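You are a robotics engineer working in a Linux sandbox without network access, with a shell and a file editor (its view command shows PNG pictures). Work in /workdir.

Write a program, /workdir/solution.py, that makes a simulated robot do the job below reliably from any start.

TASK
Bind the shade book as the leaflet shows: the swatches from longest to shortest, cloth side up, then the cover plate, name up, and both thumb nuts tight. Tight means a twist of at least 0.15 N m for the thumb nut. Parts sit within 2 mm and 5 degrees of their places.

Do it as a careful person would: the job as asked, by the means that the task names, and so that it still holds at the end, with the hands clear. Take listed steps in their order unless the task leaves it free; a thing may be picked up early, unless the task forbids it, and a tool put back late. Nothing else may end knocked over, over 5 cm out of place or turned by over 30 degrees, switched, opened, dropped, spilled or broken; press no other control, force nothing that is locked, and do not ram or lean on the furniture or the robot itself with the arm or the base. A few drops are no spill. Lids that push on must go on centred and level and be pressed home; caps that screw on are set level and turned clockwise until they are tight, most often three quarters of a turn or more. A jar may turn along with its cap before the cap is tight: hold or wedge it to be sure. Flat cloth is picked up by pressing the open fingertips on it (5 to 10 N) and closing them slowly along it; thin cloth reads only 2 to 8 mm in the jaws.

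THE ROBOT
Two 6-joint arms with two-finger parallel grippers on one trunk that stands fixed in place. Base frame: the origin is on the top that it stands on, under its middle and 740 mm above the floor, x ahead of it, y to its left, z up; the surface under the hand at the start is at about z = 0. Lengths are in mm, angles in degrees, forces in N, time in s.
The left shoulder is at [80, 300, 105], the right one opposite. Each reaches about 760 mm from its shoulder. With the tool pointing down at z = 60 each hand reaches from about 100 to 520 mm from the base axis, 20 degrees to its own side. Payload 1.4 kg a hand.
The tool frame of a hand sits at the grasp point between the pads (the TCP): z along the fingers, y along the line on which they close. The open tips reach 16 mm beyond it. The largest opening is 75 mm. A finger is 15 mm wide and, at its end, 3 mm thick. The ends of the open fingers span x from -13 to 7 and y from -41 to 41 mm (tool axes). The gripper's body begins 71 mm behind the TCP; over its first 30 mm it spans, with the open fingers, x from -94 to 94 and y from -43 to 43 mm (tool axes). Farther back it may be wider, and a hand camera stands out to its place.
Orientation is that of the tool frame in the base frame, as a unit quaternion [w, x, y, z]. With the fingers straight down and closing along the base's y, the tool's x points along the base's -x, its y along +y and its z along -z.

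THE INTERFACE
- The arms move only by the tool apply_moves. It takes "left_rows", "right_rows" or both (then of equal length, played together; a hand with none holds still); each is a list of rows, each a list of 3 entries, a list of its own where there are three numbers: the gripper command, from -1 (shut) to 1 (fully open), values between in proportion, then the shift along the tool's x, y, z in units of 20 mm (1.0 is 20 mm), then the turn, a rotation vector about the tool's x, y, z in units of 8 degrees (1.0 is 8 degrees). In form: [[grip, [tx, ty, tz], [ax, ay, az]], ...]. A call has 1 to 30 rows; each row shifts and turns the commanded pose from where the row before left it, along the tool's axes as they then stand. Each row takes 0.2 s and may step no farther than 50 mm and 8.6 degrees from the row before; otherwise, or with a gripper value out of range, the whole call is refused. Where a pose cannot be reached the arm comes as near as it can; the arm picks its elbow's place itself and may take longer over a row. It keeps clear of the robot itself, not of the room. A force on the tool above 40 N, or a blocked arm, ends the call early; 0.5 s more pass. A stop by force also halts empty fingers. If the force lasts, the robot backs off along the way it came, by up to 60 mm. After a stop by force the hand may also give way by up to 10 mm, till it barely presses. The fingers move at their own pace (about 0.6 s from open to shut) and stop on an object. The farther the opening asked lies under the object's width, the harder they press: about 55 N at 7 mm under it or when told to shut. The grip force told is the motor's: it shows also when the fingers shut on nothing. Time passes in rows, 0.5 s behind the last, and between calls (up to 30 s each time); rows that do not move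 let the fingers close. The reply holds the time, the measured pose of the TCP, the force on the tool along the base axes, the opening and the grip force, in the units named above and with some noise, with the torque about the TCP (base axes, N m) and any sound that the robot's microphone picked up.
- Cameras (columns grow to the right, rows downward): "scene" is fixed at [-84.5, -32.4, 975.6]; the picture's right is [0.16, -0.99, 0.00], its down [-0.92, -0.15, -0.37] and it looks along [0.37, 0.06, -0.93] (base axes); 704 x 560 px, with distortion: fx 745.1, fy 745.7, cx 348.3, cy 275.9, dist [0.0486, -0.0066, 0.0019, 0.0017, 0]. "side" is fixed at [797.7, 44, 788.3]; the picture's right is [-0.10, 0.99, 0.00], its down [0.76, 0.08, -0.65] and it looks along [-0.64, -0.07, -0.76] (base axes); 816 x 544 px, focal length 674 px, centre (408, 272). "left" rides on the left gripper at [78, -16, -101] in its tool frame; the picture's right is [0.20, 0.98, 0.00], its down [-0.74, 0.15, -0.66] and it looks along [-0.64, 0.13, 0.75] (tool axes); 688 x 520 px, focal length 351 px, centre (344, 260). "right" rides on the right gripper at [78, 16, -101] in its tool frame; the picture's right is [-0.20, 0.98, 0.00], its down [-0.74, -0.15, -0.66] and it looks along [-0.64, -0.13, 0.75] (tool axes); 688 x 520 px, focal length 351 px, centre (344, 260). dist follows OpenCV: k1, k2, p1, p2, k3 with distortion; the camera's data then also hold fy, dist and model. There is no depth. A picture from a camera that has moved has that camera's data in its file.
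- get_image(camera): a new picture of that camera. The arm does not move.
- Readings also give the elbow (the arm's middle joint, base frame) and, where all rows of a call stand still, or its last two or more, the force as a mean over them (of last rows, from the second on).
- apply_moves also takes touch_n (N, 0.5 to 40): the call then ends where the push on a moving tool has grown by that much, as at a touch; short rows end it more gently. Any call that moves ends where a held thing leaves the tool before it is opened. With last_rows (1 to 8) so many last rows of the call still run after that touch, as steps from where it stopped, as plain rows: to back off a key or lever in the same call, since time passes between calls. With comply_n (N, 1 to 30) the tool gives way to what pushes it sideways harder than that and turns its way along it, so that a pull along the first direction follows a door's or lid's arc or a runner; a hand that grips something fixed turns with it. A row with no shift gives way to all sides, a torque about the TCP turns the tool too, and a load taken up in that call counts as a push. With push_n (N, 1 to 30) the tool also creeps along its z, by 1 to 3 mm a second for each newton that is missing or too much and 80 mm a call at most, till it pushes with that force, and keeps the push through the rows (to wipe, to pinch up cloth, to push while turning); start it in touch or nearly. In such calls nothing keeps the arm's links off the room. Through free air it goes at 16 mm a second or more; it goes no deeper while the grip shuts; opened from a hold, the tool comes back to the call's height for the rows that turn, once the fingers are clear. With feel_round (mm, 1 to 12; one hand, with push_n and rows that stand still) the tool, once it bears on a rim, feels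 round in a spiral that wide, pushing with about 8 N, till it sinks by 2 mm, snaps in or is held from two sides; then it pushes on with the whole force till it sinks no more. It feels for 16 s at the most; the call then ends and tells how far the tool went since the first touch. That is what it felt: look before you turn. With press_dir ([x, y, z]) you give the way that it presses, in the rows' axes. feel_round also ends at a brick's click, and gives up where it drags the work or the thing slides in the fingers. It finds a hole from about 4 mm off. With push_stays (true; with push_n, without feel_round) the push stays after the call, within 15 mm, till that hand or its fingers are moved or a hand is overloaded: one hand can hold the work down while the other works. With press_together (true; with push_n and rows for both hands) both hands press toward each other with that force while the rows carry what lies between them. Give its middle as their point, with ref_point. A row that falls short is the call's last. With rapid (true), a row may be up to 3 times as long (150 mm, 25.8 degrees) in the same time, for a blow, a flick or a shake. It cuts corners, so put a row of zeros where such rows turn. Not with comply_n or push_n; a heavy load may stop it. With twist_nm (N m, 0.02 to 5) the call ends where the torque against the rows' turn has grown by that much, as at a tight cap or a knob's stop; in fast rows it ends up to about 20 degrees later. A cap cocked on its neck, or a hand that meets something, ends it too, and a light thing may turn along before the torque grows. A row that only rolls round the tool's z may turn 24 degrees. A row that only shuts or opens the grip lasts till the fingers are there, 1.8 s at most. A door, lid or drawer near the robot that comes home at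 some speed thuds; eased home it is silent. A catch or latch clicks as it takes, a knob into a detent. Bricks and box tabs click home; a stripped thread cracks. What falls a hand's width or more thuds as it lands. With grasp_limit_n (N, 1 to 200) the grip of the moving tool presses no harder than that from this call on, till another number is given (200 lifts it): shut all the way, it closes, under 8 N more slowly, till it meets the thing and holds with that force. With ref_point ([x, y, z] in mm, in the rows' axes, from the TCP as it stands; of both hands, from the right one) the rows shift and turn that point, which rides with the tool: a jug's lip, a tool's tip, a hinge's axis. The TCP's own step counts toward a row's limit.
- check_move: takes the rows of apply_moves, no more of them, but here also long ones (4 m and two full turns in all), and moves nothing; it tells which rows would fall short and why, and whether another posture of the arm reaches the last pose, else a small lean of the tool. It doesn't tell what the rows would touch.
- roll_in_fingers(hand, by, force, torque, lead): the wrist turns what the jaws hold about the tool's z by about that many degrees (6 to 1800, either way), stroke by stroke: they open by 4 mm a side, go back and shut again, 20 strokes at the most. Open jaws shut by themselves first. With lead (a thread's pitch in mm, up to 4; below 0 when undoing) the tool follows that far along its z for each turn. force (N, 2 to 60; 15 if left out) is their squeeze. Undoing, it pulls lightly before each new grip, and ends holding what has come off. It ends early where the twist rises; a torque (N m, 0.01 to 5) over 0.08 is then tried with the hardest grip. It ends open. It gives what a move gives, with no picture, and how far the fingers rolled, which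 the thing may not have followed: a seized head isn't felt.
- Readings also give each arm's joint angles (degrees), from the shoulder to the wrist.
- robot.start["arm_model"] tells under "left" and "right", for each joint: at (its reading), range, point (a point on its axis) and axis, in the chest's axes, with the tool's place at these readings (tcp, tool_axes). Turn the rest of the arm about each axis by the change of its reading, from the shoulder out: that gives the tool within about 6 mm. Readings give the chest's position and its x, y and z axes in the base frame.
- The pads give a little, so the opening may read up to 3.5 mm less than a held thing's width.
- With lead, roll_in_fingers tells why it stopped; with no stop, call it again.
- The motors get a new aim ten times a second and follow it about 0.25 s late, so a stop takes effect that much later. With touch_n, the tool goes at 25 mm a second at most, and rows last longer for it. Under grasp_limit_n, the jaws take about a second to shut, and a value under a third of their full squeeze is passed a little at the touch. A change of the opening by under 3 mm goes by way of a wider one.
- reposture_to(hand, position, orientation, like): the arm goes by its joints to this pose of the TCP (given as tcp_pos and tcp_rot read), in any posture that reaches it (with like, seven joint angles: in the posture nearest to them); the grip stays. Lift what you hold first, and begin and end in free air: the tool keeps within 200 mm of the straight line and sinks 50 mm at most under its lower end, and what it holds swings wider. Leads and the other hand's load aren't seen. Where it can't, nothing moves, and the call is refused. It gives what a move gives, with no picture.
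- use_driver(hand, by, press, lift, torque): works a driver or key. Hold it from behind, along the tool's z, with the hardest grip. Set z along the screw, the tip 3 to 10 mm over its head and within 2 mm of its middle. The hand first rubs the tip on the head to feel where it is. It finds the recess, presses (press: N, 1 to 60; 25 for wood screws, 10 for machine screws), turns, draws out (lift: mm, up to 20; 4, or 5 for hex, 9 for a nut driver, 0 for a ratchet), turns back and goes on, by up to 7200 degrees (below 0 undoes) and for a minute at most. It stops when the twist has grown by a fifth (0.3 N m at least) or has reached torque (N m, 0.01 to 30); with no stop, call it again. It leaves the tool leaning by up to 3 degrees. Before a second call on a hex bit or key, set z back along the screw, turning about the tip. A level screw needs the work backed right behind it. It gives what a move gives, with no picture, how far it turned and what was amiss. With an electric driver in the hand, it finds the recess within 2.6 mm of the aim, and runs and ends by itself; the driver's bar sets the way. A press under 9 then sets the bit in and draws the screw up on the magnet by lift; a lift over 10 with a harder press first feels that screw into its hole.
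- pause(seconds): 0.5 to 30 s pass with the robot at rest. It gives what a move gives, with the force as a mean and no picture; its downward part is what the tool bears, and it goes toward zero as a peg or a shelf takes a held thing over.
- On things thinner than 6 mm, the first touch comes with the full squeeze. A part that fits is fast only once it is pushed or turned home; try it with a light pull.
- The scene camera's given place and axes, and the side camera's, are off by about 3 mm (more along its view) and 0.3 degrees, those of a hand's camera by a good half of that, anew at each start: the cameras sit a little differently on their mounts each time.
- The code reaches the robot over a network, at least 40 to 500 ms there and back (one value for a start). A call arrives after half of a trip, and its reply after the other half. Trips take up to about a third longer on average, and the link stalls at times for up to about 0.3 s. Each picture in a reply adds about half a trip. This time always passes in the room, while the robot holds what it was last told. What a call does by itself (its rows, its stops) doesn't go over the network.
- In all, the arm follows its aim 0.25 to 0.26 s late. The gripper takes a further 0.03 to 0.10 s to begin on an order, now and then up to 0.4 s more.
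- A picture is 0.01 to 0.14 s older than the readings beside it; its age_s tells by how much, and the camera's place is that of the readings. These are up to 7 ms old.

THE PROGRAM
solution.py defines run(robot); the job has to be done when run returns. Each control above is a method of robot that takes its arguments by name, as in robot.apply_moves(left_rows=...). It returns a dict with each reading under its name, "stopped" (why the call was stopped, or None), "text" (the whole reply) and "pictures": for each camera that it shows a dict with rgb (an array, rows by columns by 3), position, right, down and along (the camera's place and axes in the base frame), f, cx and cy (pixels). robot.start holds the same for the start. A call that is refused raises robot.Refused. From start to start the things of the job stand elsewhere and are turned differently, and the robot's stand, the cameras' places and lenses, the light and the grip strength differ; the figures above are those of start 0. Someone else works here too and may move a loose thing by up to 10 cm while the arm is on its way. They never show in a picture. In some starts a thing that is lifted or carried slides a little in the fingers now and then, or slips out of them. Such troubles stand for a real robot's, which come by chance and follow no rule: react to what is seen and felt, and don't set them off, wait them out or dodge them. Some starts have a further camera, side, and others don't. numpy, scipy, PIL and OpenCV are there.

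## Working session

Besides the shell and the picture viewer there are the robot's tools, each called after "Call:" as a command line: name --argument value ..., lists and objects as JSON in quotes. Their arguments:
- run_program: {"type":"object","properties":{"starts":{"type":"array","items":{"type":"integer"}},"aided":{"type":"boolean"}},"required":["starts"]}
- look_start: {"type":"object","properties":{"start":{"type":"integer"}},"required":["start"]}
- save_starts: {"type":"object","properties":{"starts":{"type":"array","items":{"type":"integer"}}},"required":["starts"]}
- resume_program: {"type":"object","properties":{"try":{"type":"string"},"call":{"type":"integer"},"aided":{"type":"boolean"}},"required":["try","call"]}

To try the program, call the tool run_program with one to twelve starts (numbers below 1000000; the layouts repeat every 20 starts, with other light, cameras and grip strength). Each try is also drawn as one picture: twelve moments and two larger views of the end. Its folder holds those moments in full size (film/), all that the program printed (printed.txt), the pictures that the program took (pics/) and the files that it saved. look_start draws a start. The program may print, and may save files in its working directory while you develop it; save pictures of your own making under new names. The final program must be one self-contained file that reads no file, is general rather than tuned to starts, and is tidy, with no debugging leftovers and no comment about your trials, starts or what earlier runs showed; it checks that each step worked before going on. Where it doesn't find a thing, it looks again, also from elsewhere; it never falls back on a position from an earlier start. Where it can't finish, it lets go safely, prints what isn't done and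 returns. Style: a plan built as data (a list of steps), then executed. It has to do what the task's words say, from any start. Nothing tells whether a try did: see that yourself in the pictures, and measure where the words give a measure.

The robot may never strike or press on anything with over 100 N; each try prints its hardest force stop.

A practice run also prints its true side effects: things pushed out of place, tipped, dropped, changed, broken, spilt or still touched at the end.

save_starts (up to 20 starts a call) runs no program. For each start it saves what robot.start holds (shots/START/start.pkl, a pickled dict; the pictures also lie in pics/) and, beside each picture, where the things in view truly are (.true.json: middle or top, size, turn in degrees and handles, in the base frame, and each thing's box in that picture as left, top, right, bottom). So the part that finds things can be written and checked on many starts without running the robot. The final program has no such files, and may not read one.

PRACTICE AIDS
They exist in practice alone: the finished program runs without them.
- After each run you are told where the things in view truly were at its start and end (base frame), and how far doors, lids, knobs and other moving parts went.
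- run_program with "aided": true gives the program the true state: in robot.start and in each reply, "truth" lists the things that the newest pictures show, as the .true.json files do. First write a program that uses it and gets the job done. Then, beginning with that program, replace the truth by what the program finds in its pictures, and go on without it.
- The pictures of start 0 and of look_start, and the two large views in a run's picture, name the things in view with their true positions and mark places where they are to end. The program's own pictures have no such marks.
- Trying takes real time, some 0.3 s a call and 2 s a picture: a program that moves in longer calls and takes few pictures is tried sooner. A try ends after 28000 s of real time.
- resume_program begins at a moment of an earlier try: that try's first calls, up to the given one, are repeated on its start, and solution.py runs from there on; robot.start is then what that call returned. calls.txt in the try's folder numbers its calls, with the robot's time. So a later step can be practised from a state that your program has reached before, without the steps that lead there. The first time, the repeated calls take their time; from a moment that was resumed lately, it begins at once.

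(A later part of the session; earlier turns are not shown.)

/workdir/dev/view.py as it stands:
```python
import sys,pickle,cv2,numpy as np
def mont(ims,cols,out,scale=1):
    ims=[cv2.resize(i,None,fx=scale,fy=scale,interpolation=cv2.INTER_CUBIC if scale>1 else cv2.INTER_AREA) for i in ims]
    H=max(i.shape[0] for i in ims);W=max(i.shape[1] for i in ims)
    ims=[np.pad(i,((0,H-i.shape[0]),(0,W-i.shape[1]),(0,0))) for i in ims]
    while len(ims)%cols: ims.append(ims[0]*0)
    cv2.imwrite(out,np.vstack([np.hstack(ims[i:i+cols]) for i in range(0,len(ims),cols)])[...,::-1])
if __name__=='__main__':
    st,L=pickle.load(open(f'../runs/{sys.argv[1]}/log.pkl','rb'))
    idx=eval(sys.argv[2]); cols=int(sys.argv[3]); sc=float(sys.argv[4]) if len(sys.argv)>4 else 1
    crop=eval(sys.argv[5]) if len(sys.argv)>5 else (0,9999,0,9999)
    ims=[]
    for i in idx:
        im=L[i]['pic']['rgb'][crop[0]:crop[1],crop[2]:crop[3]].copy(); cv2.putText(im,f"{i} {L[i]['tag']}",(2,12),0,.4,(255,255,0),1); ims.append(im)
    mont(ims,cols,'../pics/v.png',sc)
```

```bash
cd /workdir/runs; grep -v "CHECK " 018_start90/out.txt | cut -c1-220 | head -70; echo; grep -v "CHECK " 018_start80/out.txt | cut -c1-250 | tail -45 | head -30; ls 018_start90/pics | head -50
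```

```text
[3|p0|4s] survey 0.77 [338.23  84.16  11.  ] -0.13
[3|p0|4s] CHECKPOINT 3 ('survey',)
[3|p0|4s] grasp 14.2 right (-8.0, 32) 0.0 (75.0, True, 3.5, 0.0)
[5|p1|14s]   look r  [ 398.6 -107.    82.5] d [-2.7  0.4 -3.1] [-1.9  0.8  2.7] sd [0.13 0.09 0.08] boa64/64 blu118/121 yel118/119 cov57/57
[7|p2|18s]   look r  [ 402.5 -106.1   56.4] d [-0.1  0.7 -0.3] [-0.  -0.   0.1] sd [0.12 0.06 0.06] boa35/35 blu126/129 yel105/106 cov51/51
[8|p2|20s] closing [-1.48 -0.97 -3.3 ]
[10|p2|26s] STOP apply_moves stopped in row 22 (right hand): the held thing left the tool; the commanded pose is now the measured one
[10|p2|26s] TROUBLE bind ('blue',) stopped in row 22 (right hand): the held thing left the tool; the commanded pose is now the measured one
[11|p2|32s] CHECKPOINT 11 clear
[12|p3|32s] spot blue [184.38  77.52  23.89] [  16.6     9.18 -178.17] 4
[14|p3|42s] resync left [ 0.83 -1.33  1.71 -1.05  1.5   0.11]
[17|p4|47s]   look l  [207.1  84.4 110.7] d [-16.3  -9.1   2. ] [-4.9 -0.7  1.8] sd [0.13 0.14 0.18] boa126/135 gre125/125 yel89/97 pin126/131 cov56/57
[17|p4|47s] inspect 0.53 69.0 [185.33  77.66  17.65] [-17.73   2.13 178.86]
[17|p4|47s] grasp 18.65 right (-8.0, 32) 0.0 (75.0, True, 3.5, np.float64(0.06450529913021796))
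[21|p5|67s]   look r  [188.1  76.9  50.9] d [3.9 0.5 0.3] [0.5 0.1 0.2] sd [1.29 0.57 1.12] boa30/30 pin26/26
[21|p5|67s] TROUBLE bind ('blue',) the blue plate is not where it was
[23|p5|77s] CHECKPOINT 23 clear
[24|p6|77s] spot blue [185.05  77.82  22.19] [  14.95    2.02 -179.01] 6
[27|p7|87s]   look l  [224.6  93.4 105.9] d [ 0.2  0.  -0.4] [-0.2 -0.1  0.1] sd [0.1  0.13 0.15] boa120/127 gre180/181 yel110/120 pin111/117 cov56/57
[27|p7|87s] inspect 0.58 58.04 [186.1   76.63  15.46] [-17.84   4.67 178.68]
[27|p7|87s] grasp 25.25 right (14.0, 35) 0.0 (75.0, True, 3.5, 0.0)
[31|p8|108s]   look r  [163.7  77.7  45.3] d [ 0.3  0.5 -0. ] [0.2 0.1 0.1] sd [1.25 0.73 1.24] boa24/24 pin16/16
[31|p8|108s] TROUBLE bind ('blue',) the blue plate is not where it was
[33|p8|118s] resync right [-0.09 -1.26  1.32 -1.5   0.43  1.39]
[34|p8|119s] CHECKPOINT 34 clear
[35|p9|119s] spot blue [184.4   77.63  23.67] [  16.8    10.26 -178.08] 4
[38|p10|129s]   look l  [224.3  94.3 109.8] d [ 0.6  0.4 -0.2] [-0.  -0.   0.1] sd [0.1  0.12 0.15] boa125/130 gre178/179 yel112/120 pin107/117 cov57/57
[38|p10|129s] inspect 0.45 61.97 [185.08  78.47  19.67] [-17.52   0.16 178.95]
[40|p11|135s]   look l  [245.3  98.9 109.5] d [ 3.1  1.7 -0.5] [-0.3 -0.4  0.2] sd [0.2  0.25 0.23] boa140/157 pos0/10 yel105/118 pin89/100
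[40|p11|135s] inspect 0.47 91.94 [184.36  79.67  20.72] [  18.28    0.2  -178.93]
[43|p12|145s]   look l  [213.6  73.9 109.5] d [-2.7 -4.1 -0.7] [-0.1  0.3 -0. ] sd [0.11 0.15 0.13] boa57/69 pos0/31 red84/91 gre115/120 bla16/23 pin108/117 tea110/112
[43|p12|145s] inspect 0.57 86.78 [180.61  78.1   18.33] [-20.14   0.33 178.51]
[43|p12|145s] grasp 4.52 left (14.0, 14) 0.0 (75.0, True, 3.5, 0.0)
[46|p13|158s]   look l  [160.3  80.   48.8] d [ 3.   1.3 -0.3] [ 0.1 -0.   0.2] sd [0.19 0.27 0.37] boa38/38 pin29/32
[46|p13|158s] TROUBLE bind ('blue',) the blue plate is not where it was
[48|p13|168s] CHECKPOINT 48 clear
[49|p14|168s] spot blue [184.33  77.68  23.65] [  17.04    9.79 -178.11] 4
[52|p15|178s]   look l  [223.1  94.  110.2] d [-0.6  0.7 -0.1] [ 0.1 -0.   0. ] sd [0.1  0.13 0.15] boa125/131 gre179/180 yel111/118 pin110/119 cov56/57
[52|p15|178s] inspect 0.51 62.93 [185.26  77.47  17.42] [-17.82   2.21 178.88]
[52|p15|178s] grasp 17.87 right (-8.0, 32) 0.0 (75.0, True, 2, 0.0)
[55|p15|197s] resync right [-0.31  0.53 -1.3   0.46 -0.02 -0.05]
[58|p16|201s]   look r  [186.   78.2  51.4] d [ 0.4 -0.3 -0.1] [ 0.  0. -0.] sd [1.13 0.51 1.02] boa30/30 pin25/25
[58|p16|201s] TROUBLE bind ('blue',) the blue plate is not where it was
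[60|p16|211s] CHECKPOINT 60 clear
[61|p17|211s] spot blue [185.05  77.85  22.24] [  14.84    1.97 -179.02] 6
[64|p18|221s]   look l  [224.6  94.6 107.1] d [0.1 0.4 0. ] [0. 0. 0.] sd [0.1  0.12 0.14] boa123/129 gre180/181 yel109/120 pin110/115 cov57/57
[64|p18|221s] inspect 0.55 58.95 [185.8   77.17  16.92] [-17.27   3.64 178.62]
[64|p18|221s] grasp 25.26 right (14.0, 35) 0.0 (75.0, True, 3.5, 0.0)
[68|p19|243s]   look r  [165.6  79.2  46.1] d [ 0.4  0.1 -0. ] [0.1 0.1 0.1] sd [1.15 0.65 1.11] boa25/25 pin16/16
[68|p19|243s] TROUBLE bind ('blue',) the blue plate is not where it was
[70|p19|253s] CHECKPOINT 70 clear
[71|p20|253s] spot blue [185.16  77.85  22.05] [  14.76    2.41 -178.99] 6
[74|p21|263s]   look l  [224.9  93.3 107.5] d [-0.3 -0.1 -0.1] [-0. -0. -0.] sd [0.1  0.12 0.14] boa124/129 gre178/179 yel111/120 pin110/118 cov56/57
[74|p21|263s] inspect 0.61 59.99 [186.18  76.68  15.48] [-17.63   4.99 178.62]
[74|p21|263s] grasp 25.25 right (14.0, 35) 0.0 (75.0, True, 3.5, 0.0)
[78|p22|284s]   look r  [165.6  79.5  44.1] d [0.1 0.2 0. ] [0.1 0.1 0. ] sd [1.18 0.69 1.12] boa25/25 pin16/16
[78|p22|284s] TROUBLE bind ('blue',) the blue plate is not where it was
[80|p22|294s] CHECKPOINT 80 clear
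[81|p23|294s] spot blue [185.12  77.82  22.03] [  14.83    2.21 -178.99] 6
[84|p24|304s]   look l  [225.   93.6 106.9] d [-0.2 -0.   0.2] [ 0.   0.  -0.1] sd [0.1  0.12 0.14] boa121/129 gre178/179 yel111/118 pin111/118 cov56/57
[84|p24|304s] inspect 0.57 61.98 [185.92  77.25  16.84] [-17.38   3.61 178.68]
[84|p24|304s] grasp 25.27 right (14.0, 35) 0.0 (75.0, True, 3.5, 0.0)
[88|p25|326s]   look r  [166.1  79.3  46.1] d [ 0.2 -0.1 -0. ] [ 0.  0. -0.] sd [1.17 0.66 1.13] boa26/26 pin16/16
[88|p25|326s] TROUBLE bind ('blue',) the blue plate is not where it was
[90|p25|336s] CHECKPOINT 90 clear
[90|p25|336s] CHECKPOINT 90 clear
[90|p25|336s] real 281.31 cpu 56.05

[202|p40|374s] nut 0.8 [ 125.07 -222.06   19.93] 0.03 -65.73
[207|p40|383s] closing [-8.37 -0.87  5.14]
[209|p41|385s]   look l  [ 151.8 -195.9   45.3] d [-0.8  0.6  0.2] [0.2 0.1 0.1] sd [0.32 0.8  0.32] boa37/63
[209|p41|385s] nut 0.86 [ 125.5  -222.98   19.85] 0.12 -73.03
[216|p41|385s] grasp 35.9 left [ 127.   -217.38   28.73] lean 25.0 heading -105.0 bank 0.0 pinch [-1.5  0.  10.5] 42.0 own 85.43538335622469 free 2.0807278404953458 hover [ -0.  -0. -32.]
[217|p41|399s] resync left [ 0.96  0.01  0.28 -1.3   0.24  0.74]
[220|p42|404s]   look l  [ 131.6 -204.7   54.8] d [-0.3  0.3 -0.4] [ 0.1 -0.1 -0.1] sd [0.15 0.82 0.27] boa56/73
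[220|p42|404s] nut 0.82 [ 124.87 -226.63   16.11] 179.94 36.82
[223|p42|416s] grasp 310.94 right [ 128.56 -227.62   29.22] lean -40.0 heading -15.0 bank 0.0 pinch [-5.5  0.  12.5] 42.0 own 23.220205102692546 free 2.5959340211885804 hover [  0.   0. -32.]
[225|p43|423s]   look r  [ 148.2 -233.7   53.8] d [ 2.   0.6 -0.9] [-0.  -0.1 -0.1] sd [0.23 0.34 0.51] boa50/58
[225|p43|423s] nut 0.94 [ 125.61 -219.09   19.87] 0.04 -39.86
[225|p43|423s] TROUBLE fasten ('far',) the right hand has no way past [ 153. -233.  107.]
[225|p43|423s] TROUBLE clearing the right hand has no way past [ 153. -233.  107.]
[225|p43|423s] CHECKPOINT 225 clear
[225|p43|423s] sweeps far [('right', 15, 120), ('right', 20, 120), ('right', 25, 120), ('right', 30, 120), ('left', 15, 120), ('left', 20, 120), ('left', 25, 120), ('left', 30, 120)]
[225|p43|423s] TROUBLE fasten ('far',) the right hand has no way past [ 153. -233.  107.]
[225|p43|423s] TROUBLE clearing the right hand has no way past [ 153. -233.  107.]
[225|p43|423s] CHECKPOINT 225 clear
[225|p43|423s] sweeps far [('right', 15, 120), ('right', 20, 120), ('right', 25, 120), ('right', 30, 120), ('left', 15, 120), ('left', 20, 120), ('left', 25, 120), ('left', 30, 120)]
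[225|p43|423s] TROUBLE fasten ('far',) the right hand has no way past [ 153. -233.  107.]
[225|p43|423s] TROUBLE clearing the right hand has no way past [ 153. -233.  107.]
[225|p43|423s] CHECKPOINT 225 clear
[225|p43|423s] sweeps far [('right', 15, 120), ('right', 20, 120), ('right', 25, 120), ('right', 30, 120), ('left', 15, 120), ('left', 20, 120), ('left', 25, 120), ('left', 30, 120)]
[225|p43|423s] TROUBLE fasten ('far',) the right hand has no way past [ 153. -233.  107.]
[225|p43|423s] TROUBLE clearing the right hand has no way past [ 153. -233.  107.]
[225|p43|423s] CHECKPOINT 225 clear
[225|p43|423s] sweeps far [('right', 15, 120), ('right', 20, 120), ('right', 25, 120), ('right', 30, 120), ('left', 15, 120), ('left', 20, 120), ('left', 25, 120), ('left', 30, 120)]
[225|p43|423s] TROUBLE fasten ('far',) the right hand has no way past [ 153. -233.  107.]
[225|p43|423s] TROUBLE clearing the right hand has no way past [ 153. -233.  107.]
[225|p43|423s] CHECKPOINT 225 clear
000_left.json
000_left.png
000_right.json
000_right.png
000_scene.json
000_scene.png
000_side.json
000_side.png
003_scene.json
003_scene.png
006_right.json
006_right.png
008_right.json
008_right.png
016_scene.json
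016_scene.png
022_left.json
022_left.png
028_right.json
028_right.png
033_scene.json
033_scene.png
037_left.json
037_left.png
043_right.json
043_right.png
048_scene.json
048_scene.png
052_left.json
052_left.png
055_left.json
055_left.png
059_left.json
059_left.png
063_left.json
063_left.png
067_scene.json
067_scene.png
071_left.json
071_left.png
078_right.json
078_right.png
082_scene.json
082_scene.png
085_left.json
085_left.png
090_right.json
090_right.png
094_scene.json
094_scene.png
```

View /workdir/runs/018_start90/film.png

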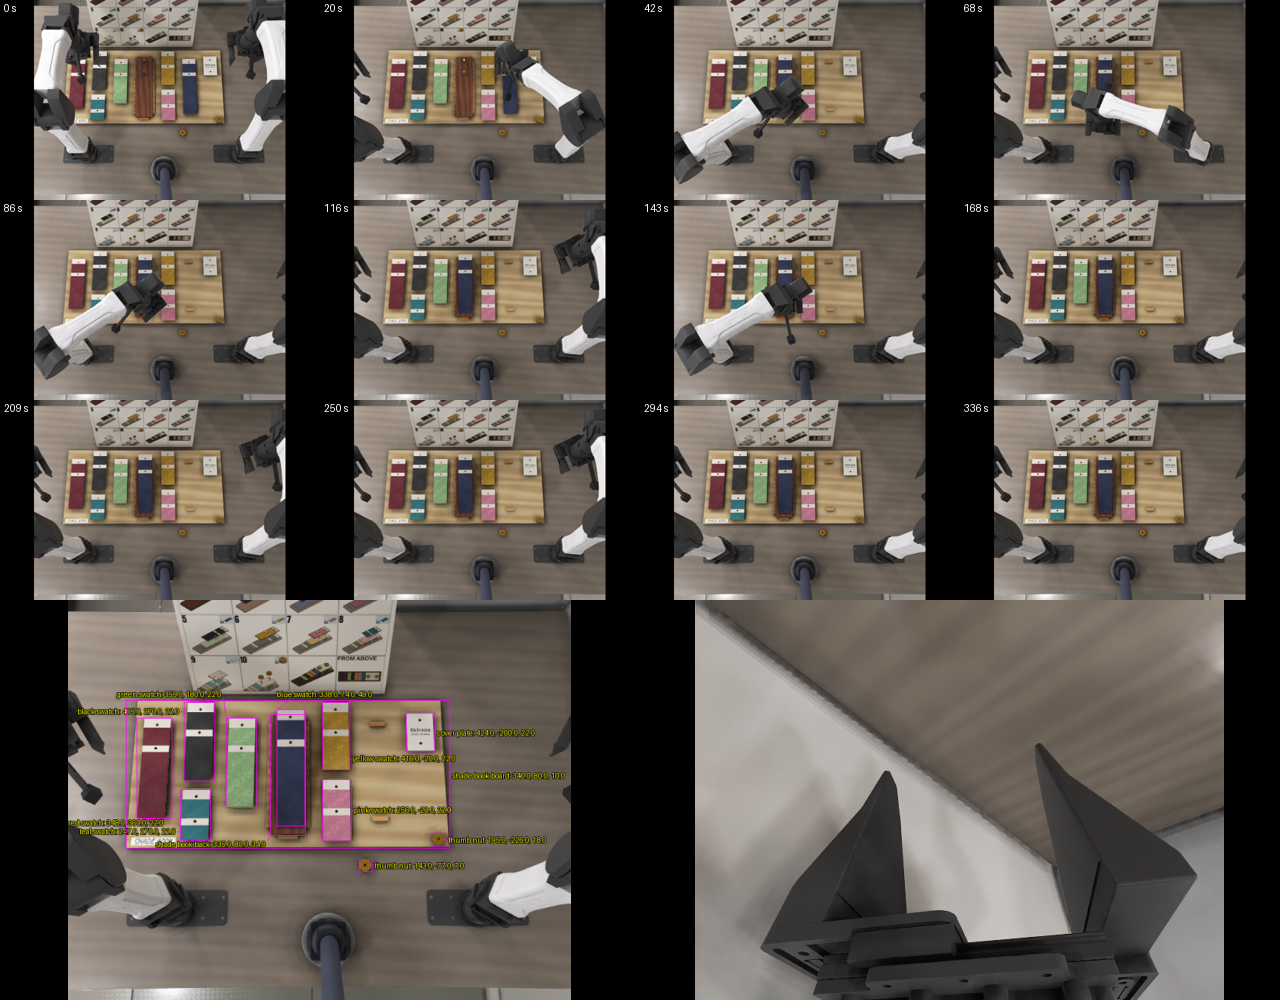

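```bash
cd /workdir/dev; cat lg.py; cat off.py | head -60; cat v3.py | head -60; grep -v "CHECK " ../runs/018_start80/out.txt | cut -c1-250 | sed -n '/bind., .cover/,$p' | head -24
```

```text
import pickle,json,time,sys,glob,os
import cv2, numpy as np
from view import mont
np.set_printoptions(precision=2,suppress=True,linewidth=220)
def load(run):
    d=f'/workdir/runs/{run}'; _,L=pickle.load(open(d+'/log.pkl','rb'))
    F=sorted(f for f in glob.glob(d+'/pics/*.png'))
    for l in L: l['file']=None
    F=sorted((f for f in F if not os.path.basename(f).startswith('000')),key=lambda f:int(os.path.basename(f).split('_')[0]))
    F=F[len(F)-len(L):] if len(F)>len(L) else F
    for l,f in zip(L,F):
        assert l['cam'] in os.path.basename(f),(l['tag'],f); l['file']=f
    return L
def img(l): return cv2.imread(l['file'])[...,::-1].copy()
def pic(l): return dict(l['pic'],rgb=img(l))
if __name__=='__main__':
    L=load(sys.argv[1]); idx=eval(sys.argv[2]); cols=int(sys.argv[3]); sc=float(sys.argv[4]) if len(sys.argv)>4 else 1
    crop=eval(sys.argv[5]) if len(sys.argv)>5 else (0,9999,0,9999)
    ims=[]
    for i in idx:
        im=img(L[i])[crop[0]:crop[1],crop[2]:crop[3]].copy(); cv2.putText(im,f"p{i}",(2,12),0,.45,(255,0,255),1); ims.append(im)
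    mont(ims,cols,'/workdir/pics/v.png',sc)
from lg import *
exec(''.join(open(f).read() for f in sorted(glob.glob('/workdir/src/p[0-9]_*.py'))))
def note(*a): print(*[round(float(x),2) if isinstance(x,float) else x for x in a])
def overlay(v,bodies,used,k=1):
    im=cv2.resize(v.rgb.astype(np.uint8),None,fx=k,fy=k,interpolation=cv2.INTER_CUBIC)
    for b in used:
        E=visible_edges(v,b,bodies)
        if len(E):
            U,N,W=find_edges(v,b,E,3); u=v.project(carry(b.T,E[:,:3])); r=np.abs(((u-U)*N).sum(1))
            for p,w,rr in zip(u,W,r): cv2.circle(im,tuple(((p+.5)*k-.5).round().astype(int).tolist()),1,(0,255,0) if w>.2 and rr<1.1 else (255,0,0),-1)
    return im
from off import *
def checkpoint(*a): pass
class R:
    Refused=KeyError
    def get_image(s,camera): return s.start
    def check_move(s,**k): return {'text':'ok'}
Arm.park=lambda s,b=0:None
for s in eval(sys.argv[1]):
    r=R(); r.start=pickle.load(open(f'../shots/{s}/start.pkl','rb')); j=Job(r); t=time.time(); j.scene.survey()
    for p in j.scene.plates.values():
        if p in j.scene.known: j.plates.grasp(p)
        p.T=j.plates.seat(p); j.scene.stack.append(p)
    print(time.time()-t)
    for post in POSTS: sw=j.nuts.sweeps(post)
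    print(time.time()-t)
[172|p37|328s] CHECKPOINT 172 ('bind', 'cover')
[172|p37|328s] sweeps far [('right', 15, 120), ('right', 20, 120), ('right', 25, 120), ('right', 30, 120), ('left', 15, 120), ('left', 20, 120), ('left', 25, 120), ('left', 30, 120)]
[174|p38|335s] nut spot [ 126.67 -220.39   20.  ] 469.9
[174|p38|335s] nut spot [ 275.99 -319.25    9.  ] 286.56
[177|p39|344s]   look r  [ 151.5 -192.1   80.9] d [ 2.1  1.6 -1.2] [ 0.2 -0.3 -0.1] sd [0.25 0.4  0.47] boa84/88
[177|p39|344s] nut 0.99 [ 125.6  -220.09   19.86] 0.07 59.21
[199|p39|351s] grasp 41.48 left [ 129.01 -216.68   29.2 ] lean 30.0 heading -135.0 bank 0.0 pinch [ 0.5  0.  10.5] 42.0 own 129.78183739393523 free 2.719832827358756 hover [  0.   0. -32.]
[202|p40|374s]   look l  [ 146.2 -204.3   48.8] d [ 0.9  0.7 -2.1] [ 0.3 -0.  -0. ] sd [0.23 0.83 0.29] boa51/58
[202|p40|374s] nut 0.8 [ 125.07 -222.06   19.93] 0.03 -65.73
[207|p40|383s] closing [-8.37 -0.87  5.14]
[209|p41|385s]   look l  [ 151.8 -195.9   45.3] d [-0.8  0.6  0.2] [0.2 0.1 0.1] sd [0.32 0.8  0.32] boa37/63
[209|p41|385s] nut 0.86 [ 125.5  -222.98   19.85] 0.12 -73.03
[216|p41|385s] grasp 35.9 left [ 127.   -217.38   28.73] lean 25.0 heading -105.0 bank 0.0 pinch [-1.5  0.  10.5] 42.0 own 85.43538335622469 free 2.0807278404953458 hover [ -0.  -0. -32.]
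[217|p41|399s] resync left [ 0.96  0.01  0.28 -1.3   0.24  0.74]
[220|p42|404s]   look l  [ 131.6 -204.7   54.8] d [-0.3  0.3 -0.4] [ 0.1 -0.1 -0.1] sd [0.15 0.82 0.27] boa56/73
[220|p42|404s] nut 0.82 [ 124.87 -226.63   16.11] 179.94 36.82
[223|p42|416s] grasp 310.94 right [ 128.56 -227.62   29.22] lean -40.0 heading -15.0 bank 0.0 pinch [-5.5  0.  12.5] 42.0 own 23.220205102692546 free 2.5959340211885804 hover [  0.   0. -32.]
[225|p43|423s]   look r  [ 148.2 -233.7   53.8] d [ 2.   0.6 -0.9] [-0.  -0.1 -0.1] sd [0.23 0.34 0.51] boa50/58
[225|p43|423s] nut 0.94 [ 125.61 -219.09   19.87] 0.04 -39.86
[225|p43|423s] TROUBLE fasten ('far',) the right hand has no way past [ 153. -233.  107.]
[225|p43|423s] TROUBLE clearing the right hand has no way past [ 153. -233.  107.]
[225|p43|423s] CHECKPOINT 225 clear
[225|p43|423s] sweeps far [('right', 15, 120), ('right', 20, 120), ('right', 25, 120), ('right', 30, 120), ('left', 15, 120), ('left', 20, 120), ('left', 25, 120), ('left', 30, 120)]
[225|p43|423s] TROUBLE fasten ('far',) the right hand has no way past [ 153. -233.  107.]
```

```bash
cd /workdir/runs; for d in 018_*; do echo $d; grep -v "CHECK " $d/out.txt | grep -E "stroke|STOP|TROUBLE|on post" | awk '/stroke/{ if ($4>0.07) print; next} {print}' | cut -c1-130 | head -20; done 2>/dev/null | head -170
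```

```text
018_start80
[225|p43|423s] TROUBLE fasten ('far',) the right hand has no way past [ 153. -233.  107.]
[225|p43|423s] TROUBLE clearing the right hand has no way past [ 153. -233.  107.]
[225|p43|423s] TROUBLE fasten ('far',) the right hand has no way past [ 153. -233.  107.]
[225|p43|423s] TROUBLE clearing the right hand has no way past [ 153. -233.  107.]
[225|p43|423s] TROUBLE fasten ('far',) the right hand has no way past [ 153. -233.  107.]
[225|p43|423s] TROUBLE clearing the right hand has no way past [ 153. -233.  107.]
[225|p43|423s] TROUBLE fasten ('far',) the right hand has no way past [ 153. -233.  107.]
[225|p43|423s] TROUBLE clearing the right hand has no way past [ 153. -233.  107.]
[225|p43|423s] TROUBLE fasten ('far',) the right hand has no way past [ 153. -233.  107.]
[225|p43|423s] TROUBLE clearing the right hand has no way past [ 153. -233.  107.]
[225|p43|423s] TROUBLE fasten ('far',) the right hand has no way past [ 153. -233.  107.]
[225|p43|423s] TROUBLE clearing the right hand has no way past [ 153. -233.  107.]
[225|p43|423s] TROUBLE fasten ('far',) the right hand has no way past [ 153. -233.  107.]
[225|p43|423s] TROUBLE clearing the right hand has no way past [ 153. -233.  107.]
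[225|p43|423s] TROUBLE fasten ('far',) the right hand has no way past [ 153. -233.  107.]
[225|p43|423s] TROUBLE clearing the right hand has no way past [ 153. -233.  107.]
[225|p43|423s] TROUBLE clearing the right hand has no way past [ 153. -233.  107.]
018_start82
[218|p48|479s] on post 0.87 [0.03 0.25 4.46] 0.15
[289|p48|716s] stroke 2161.94 0.17 [ 0.05 -0.27  0.25] 23.8 [ 0.06 -2.33  0.3 ] [-0.49 -2.83  4.32] [-0.35  0.8  -0.83  1.37 -1.41
[293|p48|729s] stroke 2203.94 0.42 [ 0.03 -0.02  0.5 ] 22.1 [ 1.26 -2.64  1.06] [-0.01 -2.62  4.34] [-0.25 -1.62  0.56 -0.33 -1.74
[296|p49|732s] on post 0.9 [ 0.15 -0.57 -0.09] 0.02
[347|p60|846s] on post 0.86 [0.21 0.02 4.37] 0.15
[419|p60|1083s] stroke 2163.46 0.18 [ 0.13 -0.16  0.26] 22.0 [ 0.28  0.39 -0.76] [ 1.31 -3.98  7.72] [-0.14  1.1  -2.41  2.33 -1.6
[423|p60|1096s] stroke 2204.65 0.48 [ 0.09 -0.05  0.56] 23.5 [ 1.21 -0.93  0.09] [ 1.23 -4.11  8.07] [-0.15 -1.37 -1.07  0.99 -1.7
[426|p61|1099s] on post 0.77 [ 0.23 -0.27 -0.33] 0.25
[430|p62|1111s] on post 0.78 [ 0.25  0.18 -0.36] 0.25
[433|p62|1120s] stroke 2231.04 0.41 [ 0.12 -0.04  0.49] 22.8 [ 0.73 -0.56  0.87] [0. 0. 0.] [-0.13 -1.49  1.21 -1.25 -1.42 -3.64]
[436|p63|1123s] on post 0.85 [ 0.12 -0.17 -0.03] 0.05
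018_start83
[188|p45|386s] on post 0.94 [0.21 0.13 5.1 ] 0.05
[259|p45|618s] stroke 2158.34 0.26 [ 0.16 -0.14  0.34] 23.7 [ 1.01 -0.58 -0.88] [ 3.18 -0.14 -1.18] [-0.04  1.61 -1.27  1.17  0.61
[263|p45|630s] stroke 2186.28 0.37 [-0.01  0.08  0.46] 23.7 [1.01 0.13 1.62] [ 3.21  0.11 -1.2 ] [ 0.02 -0.94  0.73 -1.16  0.92  2
[266|p46|633s] on post 0.91 [ 0.32 -0.07 -0.45] 0.11
[300|p54|704s] on post 0.86 [0.47 0.16 4.69] 0.08
[371|p54|935s] stroke 2157.39 0.15 [0.11 0.11 0.25] 22.1 [ 0.55 -0.54 -0.11] [2.67 2.69 6.21] [ 0.34  1.75 -2.91  2.67  1.1   1.73
[375|p54|947s] stroke 2203.85 0.53 [0.07 0.18 0.63] 23.2 [1.16 0.19 0.96] [2.7  2.81 6.64] [ 0.19 -1.19 -0.73  0.45  1.44  4.19]
[378|p55|950s] on post 0.83 [ 0.25 -0.07  0.03] 0.18
[382|p56|961s] on post 0.89 [ 0.53 -0.16  0.32] 0.02
[385|p56|969s] stroke 2214.05 0.35 [ 0.1  -0.02  0.44] 22.3 [ 0.8   0.06 -3.32] [0. 0. 0.] [ 0.07 -1.87  0.93 -0.94  1.02  2.91]
[388|p57|972s] on post 0.89 [ 0.55 -0.37  0.26] 0.05
018_start84
[204|p47|354s] on post 0.82 [0.37 0.06 5.04] 0.09
[275|p47|570s] stroke 2163.24 0.22 [0.11 0.02 0.3 ] 23.7 [0.8  0.01 0.17] [ 4.14 -4.68  2.22] [-0.14 -0.23  1.49 -0.8   1.03  1.19
[279|p47|581s] stroke 2196.93 0.4 [0.12 0.11 0.48] 22.1 [1.59 1.52 0.77] [ 4.05 -5.28  2.34] [-0.22 -2.43  2.33 -1.87  1.17  2.59]
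[282|p48|583s] on post 0.75 [ 0.57 -0.44  0.13] 0.02
[318|p55|656s] on post 0.83 [0.48 0.01 4.14] 0.15
[390|p55|870s] stroke 2158.72 0.14 [-0.04  0.11  0.22] 22.3 [ 1.51 -1.95  0.07] [ 4.29  2.35 -1.02] [ 0.4   2.25 -2.01  1.56  1.11
[394|p55|881s] stroke 2206.14 0.51 [-0.08  0.03  0.59] 23.3 [ 1.85 -1.26  1.84] [ 4.1   2.79 -1.28] [ 0.3  -0.33 -0.09 -0.65  1.35
[397|p56|884s] on post 0.71 [ 0.34 -0.22 -0.45] 0.21
[401|p57|894s] on post 0.66 [ 0.34 -0.04 -0.57] 0.03
[404|p57|901s] stroke 2224.52 0.38 [0.1  0.07 0.46] 23.6 [-0.19 -1.46 -3.08] [0. 0. 0.] [ 0.18 -1.53  0.47 -1.1   1.12  3.29]
[407|p58|903s] on post 0.84 [ 0.65 -0.31 -0.3 ] 0.07
018_start86
[10|p2|24s] STOP apply_moves stopped in row 10 (right hand): the held thing left the tool; the commanded pose is now the measured 
[10|p2|24s] TROUBLE bind ('blue',) stopped in row 10 (right hand): the held thing left the tool; the commanded pose is now the mea
[267|p56|488s] on post 0.82 [0.18 0.09 4.61] 0.14
[338|p56|711s] stroke 2162.19 0.22 [0.01 0.04 0.3 ] 23.7 [ 2.77 -2.86 -0.05] [ 3.27 -4.87  2.95] [ 0.02  1.56 -1.97  2.18  0.44  1
[342|p56|723s] stroke 2195.46 0.42 [0.1  0.05 0.5 ] 22.1 [0.5  0.79 0.47] [ 4.16 -4.43  3.26] [-0.25 -1.14 -0.31 -0.02  1.27  2.92
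[345|p57|725s] on post 0.85 [-0.03  0.04 -0.8 ] 0.13
[386|p67|807s] on post 0.78 [-0.37 -0.01  4.03] 0.11
[457|p67|1028s] stroke 2155.65 0.09 [-0.01  0.16  0.17] 23.5 [ 2.46 -2.16  0.07] [ 5.47 -1.73  4.02] [ 0.04  1.75 -2.5   2.25  0.4
[461|p67|1041s] stroke 2214.62 0.4 [0.11 0.2  0.48] 22.0 [2.3  1.65 0.38] [ 5.78 -1.67  4.11] [-0.18 -0.18 -0.72  0.76  1.32  3.48
[465|p67|1050s] stroke 2240.9 0.53 [0.08 0.21 0.61] 22.2 [1.29 3.68 1.07] [ 5.53 -1.72  3.88] [-0.48 -1.11 -0.25  0.36  1.41  3.86
[468|p68|1052s] on post 0.79 [ 0.01  0.04 -0.93] 0.13
[472|p69|1062s] on post 0.82 [-0.13 -0.29 -0.03] 0.12
[475|p69|1070s] stroke 2222.73 0.4 [0.14 0.02 0.48] 23.3 [ 0.66  0.82 -2.86] [0. 0. 0.] [ 0.06 -1.6   0.47 -0.53  1.2   3.31]
[478|p70|1073s] on post 0.84 [ 0.16 -0.29 -0.13] 0.17
018_start88
[212|p44|355s] on post 0.59 [-0.2  -0.02  5.03] 0.11
[283|p44|562s] stroke 2156.1 0.22 [ 0.09 -0.21  0.3 ] 23.5 [ 0.49 -0.23 -0.21] [ 2.61 -1.72  0.27] [-0.4   1.03 -0.25  0.39 -1.81 
[287|p44|572s] stroke 2191.0 0.14 [0.   0.02 0.22] 22.5 [ 1.57 -0.8   1.17] [ 2.82 -1.64 -0.18] [-0.33 -1.99  2.24 -2.26 -1.52 -1.
[291|p44|582s] stroke 2238.48 0.65 [ 0.08 -0.02  0.73] 23.1 [ 0.37 -1.33 -0.35] [ 2.66 -1.25  0.05] [-0.34 -1.82  1.66 -1.84 -1.86
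[294|p45|585s] on post 0.81 [ 0.23 -0.39  0.05] 0.26
[330|p53|652s] on post 0.67 [ 0.46 -0.15  4.03] 0.16
[406|p53|870s] STOP apply_moves stopped in row 7 (left hand): the torque grew by the amount asked; the commanded pose is now the m
[406|p53|870s] stroke 2198.97 0.35 [-0.13 -0.03 -0.22] 23.7 [ 1.16 -0.12  0.38] [ 2.16 -2.84 -1.16] [0. 0. 0. 0. 0. 0.]
[410|p53|879s] stroke 2224.03 0.41 [0.08 0.03 0.48] 21.8 [-2.01 -0.35 -2.55] [ 2.28 -2.15  0.28] [-0.11 -1.84  1.03 -2.15 -1.39 -5
[413|p54|881s] on post 0.71 [ 0.12  0.09 -0.5 ] 0.21
[417|p55|891s] on post 0.73 [ 0.21  0.07 -0.77] 0.34
[422|p55|899s] stroke 2264.37 0.67 [ 0.14 -0.03  0.75] 22.3 [-0.27  0.06 -0.67] [0. 0. 0.] [ 0.01 -1.52  0.94 -1.31 -1.32 -4.6 ]
[425|p56|902s] on post 0.8 [ 0.14 -0.3   0.18] 0.09
018_start89
[234|p51|445s] on post 0.95 [0.42 0.04 4.93] 0.21
[305|p51|679s] stroke 2165.82 0.32 [0.15 0.09 0.4 ] 22.1 [ 2.44 -1.88  0.46] [ 1.84 -1.35 -1.18] [0.27 1.14 0.02 0.54 0.65 2.14]
[309|p51|690s] stroke 2192.84 0.53 [-0.01  0.07  0.61] 23.5 [2.38 0.68 1.02] [ 2.22 -1.42 -1.05] [-0.03 -1.46  1.5  -1.29  1.05  3
[312|p52|693s] on post 0.93 [ 0.3  -0.17 -0.1 ] 0.03
[363|p61|802s] on post 0.91 [0.26 0.03 4.42] 0.04
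[434|p61|1031s] stroke 2156.74 0.1 [0.08 0.43 0.18] 23.6 [-1.93 -1.7   0.44] [-1.   -7.08 -3.66] [ 0.3   2.92 -2.58  1.96 -0.09 -1
[438|p61|1043s] stroke 2215.59 0.33 [0.15 0.01 0.42] 22.1 [ 0.26 -0.18  1.22] [-0.98 -7.06 -4.14] [ 0.2   1.04 -0.68 -0.15 -1.15 -
[442|p61|1053s] stroke 2242.24 0.48 [ 0.2  -0.07  0.57] 22.0 [ 2.62 -0.92  1.  ] [-0.71 -7.2  -4.17] [ 0.35 -0.18 -0.06 -0.3  -1.3
[445|p62|1056s] on post 0.93 [-0.01 -0.18 -0.31] 0.17
[452|p63|1076s] on post 0.88 [ 0.09 -0.26  0.11] 0.05
[455|p63|1084s] stroke 2220.59 0.4 [0.08 0.04 0.48] 22.2 [-0.71 -0.96 -3.52] [0. 0. 0.] [ 0.15 -1.45  0.27 -0.82  1.05  3.03]
[458|p64|1087s] on post 0.89 [ 0.06  0.04 -0.18] 0.13
018_start90
[10|p2|26s] STOP apply_moves stopped in row 22 (right hand): the held thing left the tool; the commanded pose is now the measured 
[10|p2|26s] TROUBLE bind ('blue',) stopped in row 22 (right hand): the held thing left the tool; the commanded pose is now the mea
[21|p5|67s] TROUBLE bind ('blue',) the blue plate is not where it was
[31|p8|108s] TROUBLE bind ('blue',) the blue plate is not where it was
[46|p13|158s] TROUBLE bind ('blue',) the blue plate is not where it was
[58|p16|201s] TROUBLE bind ('blue',) the blue plate is not where it was
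[68|p19|243s] TROUBLE bind ('blue',) the blue plate is not where it was
[78|p22|284s] TROUBLE bind ('blue',) the blue plate is not where it was
[88|p25|326s] TROUBLE bind ('blue',) the blue plate is not where it was
018_start91
[233|p47|442s] on post 0.9 [-0.37  0.13  4.41] 0.18
[304|p47|666s] stroke 2161.21 0.14 [-0.06  0.04  0.22] 23.6 [ 1.15 -1.61  0.6 ] [ 4.46 -1.65 -1.77] [ 0.16  1.75 -1.    0.78  1.29
[308|p47|678s] stroke 2211.13 0.32 [0.06 0.08 0.4 ] 22.2 [0.75 0.83 1.57] [ 4.84 -1.55 -1.8 ] [ 0.1  -1.08  1.12 -1.39  1.73  2.57
[311|p48|680s] on post 0.79 [ 0.38 -0.13 -0.56] 0.33
[380|p60|820s] on post 0.89 [0.03 0.12 4.79] 0.11
[451|p60|1041s] stroke 2159.06 0.15 [0.2  0.   0.23] 23.3 [ 1.32  0.11 -0.74] [ 1.04 -0.44  1.44] [ 0.26  0.73 -0.27  0.63  1.26  
[455|p60|1053s] stroke 2206.11 0.4 [0.12 0.15 0.48] 21.9 [2.13 3.02 1.29] [ 1.15 -0.31  1.43] [ 0.24 -1.77  1.43 -0.84  1.9   3.56
[458|p61|1056s] on post 0.81 [-0.07  0.21 -0.73] 0.22
[460|p62|1062s] on post 0.74 [ 0.14 -0.28  0.06] 0.05
[463|p62|1070s] stroke 2238.9 0.29 [0.06 0.01 0.37] 22.2 [-0.04  0.3  -3.01] [0. 0. 0.] [ 0.07 -2.1   1.4  -1.48  1.2   2.87]
[466|p63|1073s] on post 0.85 [ 0.32 -0.06 -0.57] 0.16
018_start92
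[230|p48|398s] on post 0.79 [0.08 0.34 4.87] 0.16
[301|p48|606s] stroke 2158.1 0.12 [-0.12  0.16  0.2 ] 23.5 [-2.83 -5.17 -0.35] [ 3.24 -1.15  2.76] [-0.52  2.87 -3.89  3.77 -0.07 
[305|p48|618s] stroke 2209.87 0.48 [0.05 0.17 0.56] 22.0 [ 0.07 -3.2   1.48] [ 3.87 -1.13  2.79] [-0.53  0.22 -1.42  1.21 -1.49 -4
[310|p48|626s] STOP apply_moves stopped in row 5 (left hand): the torque grew by the amount asked; the commanded pose is now the m
[310|p48|626s] stroke 2232.13 0.65 [ 0.06  0.   -0.11] 22.1 [ 2.72 -0.66  1.75] [ 2.56 -1.29  2.55] [0. 0. 0. 0. 0. 0.]
[313|p49|629s] on post 0.84 [ 0.18  0.09 -0.8 ] 0.27
[356|p58|707s] on post 0.84 [0.1  0.32 4.19] 0.21
[428|p58|914s] stroke 2154.84 0.12 [ 0.12 -0.19  0.2 ] 22.3 [ 1.3   0.74 -0.69] [-1.32 -3.42 -0.63] [-0.05  1.03 -0.31  0.58 -1.67
[432|p58|925s] stroke 2207.3 0.5 [ 0.19 -0.09  0.58] 23.3 [1.62 0.27 1.88] [-1.61 -2.93 -0.97] [ 0.1  -0.8   1.4  -1.41 -1.78 -3.8
[436|p58|932s] STOP apply_moves stopped in row 5 (left hand): the torque grew by the amount asked; the commanded pose is now the m
[436|p58|932s] stroke 2226.78 0.65 [ 0.06 -0.08 -0.13] 22.5 [ 1.23 -0.38  1.17] [-1.56 -2.58 -1.22] [0. 0. 0. 0. 0. 0.]
[439|p59|935s] on post 0.84 [ 0.29 -0.23  0.57] 0.16
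[443|p60|944s] on post 0.64 [ 0.4  -0.17  0.99] 0.26
[446|p60|951s] stroke 2259.15 0.41 [0.12 0.04 0.49] 23.8 [ 1.95 -0.07 -1.05] [0. 0. 0.] [-0.05 -1.31  0.48 -0.46 -1.43 -3.53]
[449|p61|954s] on post 0.89 [0.31 0.02 1.11] 0.23
018_start98
[229|p43|432s] on post 0.9 [-0.26  0.08  5.2 ] 0.06
[301|p43|661s] stroke 2162.07 0.18 [ 0.   -0.03  0.26] 22.1 [ 2.88 -2.9   0.14] [ 3.   -2.45 -2.23] [ 0.24  1.5  -0.53  0.86  0.71
[305|p43|673s] stroke 2202.31 0.41 [0.13 0.16 0.49] 23.7 [ 0.78  0.02 -0.63] [ 3.59 -1.8  -1.31] [-0.03 -1.4   1.   -1.2   1.35  3
[308|p44|676s] on post 0.82 [ 0.27 -0.11 -0.38] 0.3
[360|p56|785s] on post 0.85 [ 0.25 -0.05  3.95] 0.12
[432|p56|1012s] stroke 2163.92 0.13 [ 0.16 -0.13  0.21] 23.3 [ 3.5  -1.59  1.38] [ 1.83 -2.19 -2.78] [ 0.34  0.4   1.58 -0.96  0.8
[436|p56|1024s] stroke 2215.27 0.4 [0.03 0.08 0.48] 23.4 [2.8  1.3  0.84] [ 1.67 -2.51 -2.86] [ 0.12 -1.94  3.27 -2.6   1.59  3.34
[439|p57|1027s] on post 0.81 [ 0.15  0.03 -0.1 ] 0.19
[444|p58|1038s] on post 0.83 [ 0.31 -0.19 -0.97] 0.14
[447|p58|1046s] stroke 2229.54 0.42 [0.09 0.07 0.5 ] 23.5 [ 0.12 -0.46 -2.73] [0. 0. 0.] [ 0.11 -1.87  1.15 -1.33  1.13  3.47]
[450|p59|1049s] on post 0.9 [ 0.47 -0.32  0.01] 0.07
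018_start99
[234|p47|396s] on post 0.88 [0.23 0.11 4.32] 0.2
[305|p47|605s] stroke 2157.41 0.23 [-0.02 -0.12  0.31] 23.3 [-2.45 -5.19 -0.59] [ 4.31 -2.43 -0.03] [-0.52  2.66 -2.99  2.75 -0.42
[309|p47|616s] stroke 2190.0 0.4 [0.15 0.07 0.49] 22.1 [ 1.13 -2.49  2.3 ] [ 4.84 -2.4  -0.51] [-0.59  0.17 -1.02  0.54 -1.84 -3.4
[312|p48|618s] on post 0.89 [-0.27 -0.34 -1.22] 0.3
[404|p70|806s] TROUBLE fasten ('near',) the nut does not go on
[480|p88|949s] on post 0.86 [ 0.39 -0.09  4.25] 0.3
[551|p88|1157s] stroke 2155.69 0.13 [ 0.07 -0.14  0.22] 22.4 [-0.57 -1.27  0.23] [ 1.08 -5.12  0.63] [-0.44  1.35 -0.87  0.76 -1.7
[555|p88|1169s] stroke 2205.33 0.56 [ 0.12 -0.04  0.65] 23.6 [ 0.21 -0.84  1.74] [ 1.8  -5.31  0.22] [-0.17 -0.58  0.83 -1.37 -1.9
[558|p89|1172s] on post 0.84 [ 0.05 -0.75 -0.34] 0.24
[560|p90|1178s] on post 0.86 [ 0.21  0.01 -0.4 ] 0.35
[564|p90|1186s] stroke 2217.52 0.31 [ 0.1  -0.12  0.4 ] 23.6 [ 0.22  0.65 -0.9 ] [0. 0. 0.] [-0.14 -1.41  0.69 -0.95 -1.45 -3.19]
[567|p91|1188s] on post 0.92 [ 0.2  -0.16  0.05] 0.06
```

```bash
cd /workdir/dev; grep "CHECK " ../runs/018_start80/out.txt | cut -c1-200 | head -40; cat st.py mv.py; python3 mv.py 018_start80 "(199,225)" 2>&1 | cut -c1-220 | head -60; python3 lg.py 018_start80 "[39,40,41,42,43]" 3 0.7
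```

```text
[179|p39|351s] CHECK ll short: row 24, 25 (row 24: the arm would meet the robot's body; short by 16.0 mm and 0.0 degrees; no clear posture reaches the last pose from here)
[180|p39|351s] CHECK w 20, 21, 22, 23, 24, 25 (row 20: the arm would meet the other arm; short by 9.0 mm and 1.0 degrees; no clear posture reaches the last pose from here)
[181|p39|351s] CHECK all short: row 24, 25 (row 24: the arm would meet the robot's body; short by 4.0 mm and 0.0 degrees; no clear posture reaches the last pose from here)
[182|p39|351s] CHECK ll short: row 24, 25 (row 24: the arm would meet the robot's body; short by 10.0 mm and 0.0 degrees; no clear posture reaches the last pose from here)
[183|p39|351s] CHECK ll short: row 23, 24, 25 (row 23: the arm would meet the other arm; short by 4.0 mm and 0.0 degrees; no clear posture reaches the last pose from here)
[184|p39|351s] CHECK w 20, 21, 22, 23, 24, 25 (row 20: the arm would meet the other arm; short by 7.0 mm and 1.0 degrees; no clear posture reaches the last pose from here)
[185|p39|351s] CHECK d fall short: row 25 (row 25: the arm would meet the robot's body; short by 21.0 mm and 0.0 degrees; no clear posture reaches the last pose from here)
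[186|p39|351s] CHECK all short: row 24, 25 (row 24: the arm would meet the robot's body; short by 4.0 mm and 0.0 degrees; no clear posture reaches the last pose from here)
[187|p39|351s] CHECK : row 21, 22, 23, 24, 25 (row 21: the arm would meet the other arm; short by 8.0 mm and 1.0 degrees; no clear posture reaches the last pose from here)
[188|p39|351s] CHECK  20, 21, 22, 23, 24, 25 (row 20: the arm would meet the other arm; short by 10.0 mm and 1.0 degrees; no clear posture reaches the last pose from here)
[189|p39|351s] CHECK mm and 0.0 degrees; no clear posture reaches the last pose from here; it does with the tool turned by [-8.0, 27.0, -10.0] degrees about the base axes)
[190|p39|351s] CHECK ll short: row 23, 24, 25 (row 23: the arm would meet the other arm; short by 3.0 mm and 0.0 degrees; no clear posture reaches the last pose from here)
[191|p39|351s] CHECK ll short: row 24, 25 (row 24: the arm would meet the robot's body; short by 11.0 mm and 0.0 degrees; no clear posture reaches the last pose from here)
[192|p39|351s] CHECK ll short: row 24, 25 (row 24: the arm would meet the robot's body; short by 11.0 mm and 0.0 degrees; no clear posture reaches the last pose from here)
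[193|p39|351s] CHECK  mm and 0.0 degrees; no clear posture reaches the last pose from here; it does with the tool turned by [-10.0, 11.0, 0.0] degrees about the base axes)
[194|p39|351s] CHECK ort: row 23, 24, 25, 26 (row 23: the arm would meet the other arm; short by 13.0 mm and 1.0 degrees; no clear posture reaches the last pose from here)
[195|p39|351s] CHECK all short: row 24, 25 (row 24: the arm would meet the robot's body; short by 4.0 mm and 0.0 degrees; no clear posture reaches the last pose from here)
[196|p39|351s] CHECK ll short: row 22, 24, 25 (row 22: the arm would meet the other arm; short by 4.0 mm and 0.0 degrees; no clear posture reaches the last pose from here)
[197|p39|351s] CHECK mm and 0.0 degrees; no clear posture reaches the last pose from here; it does with the tool turned by [-9.0, 26.0, -11.0] degrees about the base axes)
[198|p39|351s] CHECK ll short: row 24, 25 (row 24: the arm would meet the robot's body; short by 12.0 mm and 0.0 degrees; no clear posture reaches the last pose from here)
[210|p41|385s] CHECK 0 mm and 0.0 degrees; no clear posture reaches the last pose from here; it does with the tool turned by [-15.0, 0.0, 0.0] degrees about the base axes)
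[211|p41|385s] CHECK  mm and 0.0 degrees; no clear posture reaches the last pose from here; it does with the tool turned by [-4.0, 14.0, -5.0] degrees about the base axes)
[212|p41|385s] CHECK 0 mm and 0.0 degrees; no clear posture reaches the last pose from here; it does with the tool turned by [0.0, 13.0, -7.0] degrees about the base axes)
[213|p41|385s] CHECK  mm and 0.0 degrees; no clear posture reaches the last pose from here; it does with the tool turned by [-3.0, 13.0, -7.0] degrees about the base axes)
[214|p41|385s] CHECK  mm and 0.0 degrees; no clear posture reaches the last pose from here; it does with the tool turned by [-13.0, -7.0, 4.0] degrees about the base axes)
[215|p41|385s] CHECK  mm and 5.0 degrees; no clear posture reaches the last pose from here; it does with the tool turned by [-7.0, 12.0, -5.0] degrees about the base axes)
from mv import *
run=sys.argv[1]; a,b=eval(sys.argv[2]); prev={}
for n,name,k,r in moves(run):
    side=k.get('hand') or ('left' if 'left_rows' in k else 'right')
    q=np.array(r[side+'_joint angles'])[Chain.JOINTS]
    if a<=n<=b: print(n,side[0],len(k.get(side+'_rows',[])),'dq',(q-prev.get(side,q)).round(1),'F',np.array(r[side+'_ft_force']).round(),'M',np.array(r[side+'_ft_torque']),r[side+'_finger_gap'],(r['stopped'] or '')[11:60].replace('(right hand): ','').replace('(left hand): ',''))
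    prev[side]=q
from off import *
def moves(run):
    M,L=pickle.load(open(f'/workdir/runs/{run}/log.pkl','rb'))
    return M
def chain(run,side):
    S=pickle.load(open(sorted(glob.glob(f'/workdir/runs/{run}/state_*.pkl'))[0],'rb'))['start']
    return Chain(S['arm_model'][side],np.array(S['chest position']))
if __name__=='__main__':
    run=sys.argv[1]; a,b=eval(sys.argv[2]); prev={}
    for n,name,k,r in moves(run):
        side='left' if 'left_rows' in k else 'right'
        q=np.array(r[side+'_joint angles'])[Chain.JOINTS]
        if a<=n<=b:
            print(n,side[0],len(k.get(side+'_rows',[])),round(r['t'],1),np.array(r[side+'_tcp_pos']),'q',q,'dq',q-prev.get(side,q),'F',np.array(r[side+'_ft_force']),'M',np.array(r[side+'_ft_torque']),r[side+'_finger_gap'],r['stopped'] or '')
        prev[side]=q
200 l 30 369.2 [ 199.1 -187.2  113.4] q [ 69.9  46.2  43.4  72.   65.7 -52.5] dq [ 99.3  36.5 -46.9   0.9 -25.4 -52.7] F [-4.3  7.5 -3.4] M [ 0.02 -0.11  0.07] 41.8 
201 l 19 373.8 [ 149.8 -204.7   59.3] q [ 75.4  47.3  53.9  62.2  63.7 -56.2] dq [ 5.5  1.1 10.5 -9.8 -2.  -3.7] F [ 0.   1.1 -0.9] M [ 0.   -0.01 -0.05] 41.8 
203 l 7 377.9 [ 140.4 -217.4   43.3] q [ 76.7  49.5  53.8  58.9  63.8 -54.9] dq [ 1.3  2.2 -0.1 -3.3  0.1  1.3] F [1.2 0.9 1.5] M [ 0.04  0.03 -0.04] 41.8 
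204 l 7 380.1 [ 137.6 -218.9   44.1] q [ 77.   49.4  53.8  58.5  63.8 -54.4] dq [ 0.3 -0.1  0.  -0.4  0.   0.5] F [ 2.2 -1.9  0.8] M [ 0.02  0.03 -0.08] 41.8 
205 l 2 381.3 [ 140.1 -215.5   41.2] q [ 76.6  49.7  53.8  59.2  63.7 -54.6] dq [-0.4  0.3  0.   0.7 -0.1 -0.2] F [-3.1  7.2  0. ] M [-0.02 -0.01  0.04] 41.8 
206 l 1 382.3 [ 140.2 -215.5   41.2] q [ 76.6  49.7  53.8  59.2  63.7 -54.6] dq [0. 0. 0. 0. 0. 0.] F [-1.2  3.3  0.8] M [ 0.01 -0.01  0.  ] 41.8 
207 l 1 383.3 [ 140.5 -215.5   40.3] q [ 76.6  49.8  53.8  59.2  63.7 -54.6] dq [0.  0.1 0.  0.  0.  0. ] F [-2.5  6.4  0. ] M [-0.03  0.    0.05] 41.8 
208 l 4 384.9 [ 156.2 -196.9   54.8] q [ 74.4  47.8  53.5  64.1  63.7 -56.9] dq [-2.2 -2.  -0.3  4.9  0.  -2.3] F [-1.1 -0.7 -2. ] M [ 0.02 -0.03  0.06] 41.8 
217 l 25 399.0 [ 144.  -201.4   67.9] q [ 78.8  42.3  60.5  53.9  78.4 -24.5] dq [  4.4  -5.5   7.  -10.2  14.7  32.4] F [ 0.1 -0.7 -1. ] M [ 0.    0.01 -0.02] 41.8 
218 r 0 400.1 [ 322.2 -446.7  144.1] q [-28.    7.1  91.8  71.5  92.1   0.1] dq [-0.2  0.3 -0.8 -0.4  0.   0.3] F [-1.1  1.  -0.4] M [0.   0.   0.05] 75.1 
219 l 13 403.5 [ 135.7 -205.7   65.3] q [ 79.8  42.2  61.4  52.3  78.7 -23.9] dq [ 1.  -0.1  0.9 -1.6  0.3  0.6] F [ 0.3  3.  -1.4] M [-0.03  0.    0.02] 41.8 
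221 l 30 414.4 [394.3 389.2 133. ] q [-15.4  14.6  85.4  67.8  87.7  -5.2] dq [-95.2 -27.6  24.   15.5   9.   18.7] F [4.4 0.1 1.7] M [ 0.04 -0.06 -0.08] 41.8 
222 l 5 416.2 [335.5 455.7 135. ] q [-29.7   9.9  90.6  69.3  89.1  -2.1] dq [-14.3  -4.7   5.2   1.5   1.4   3.1] F [4.8 2.8 1. ] M [ 0.   -0.06 -0.05] 41.8 
224 r 28 423.3 [ 152.9 -232.7   55.8] q [  8.8  12.6 128.   78.   76.3  17.5] dq [ 36.8   5.5  36.2   6.5 -15.8  17.4] F [-0.6 -1.  -0.7] M [ 0.01 -0.01  0.02] 42.0 
```

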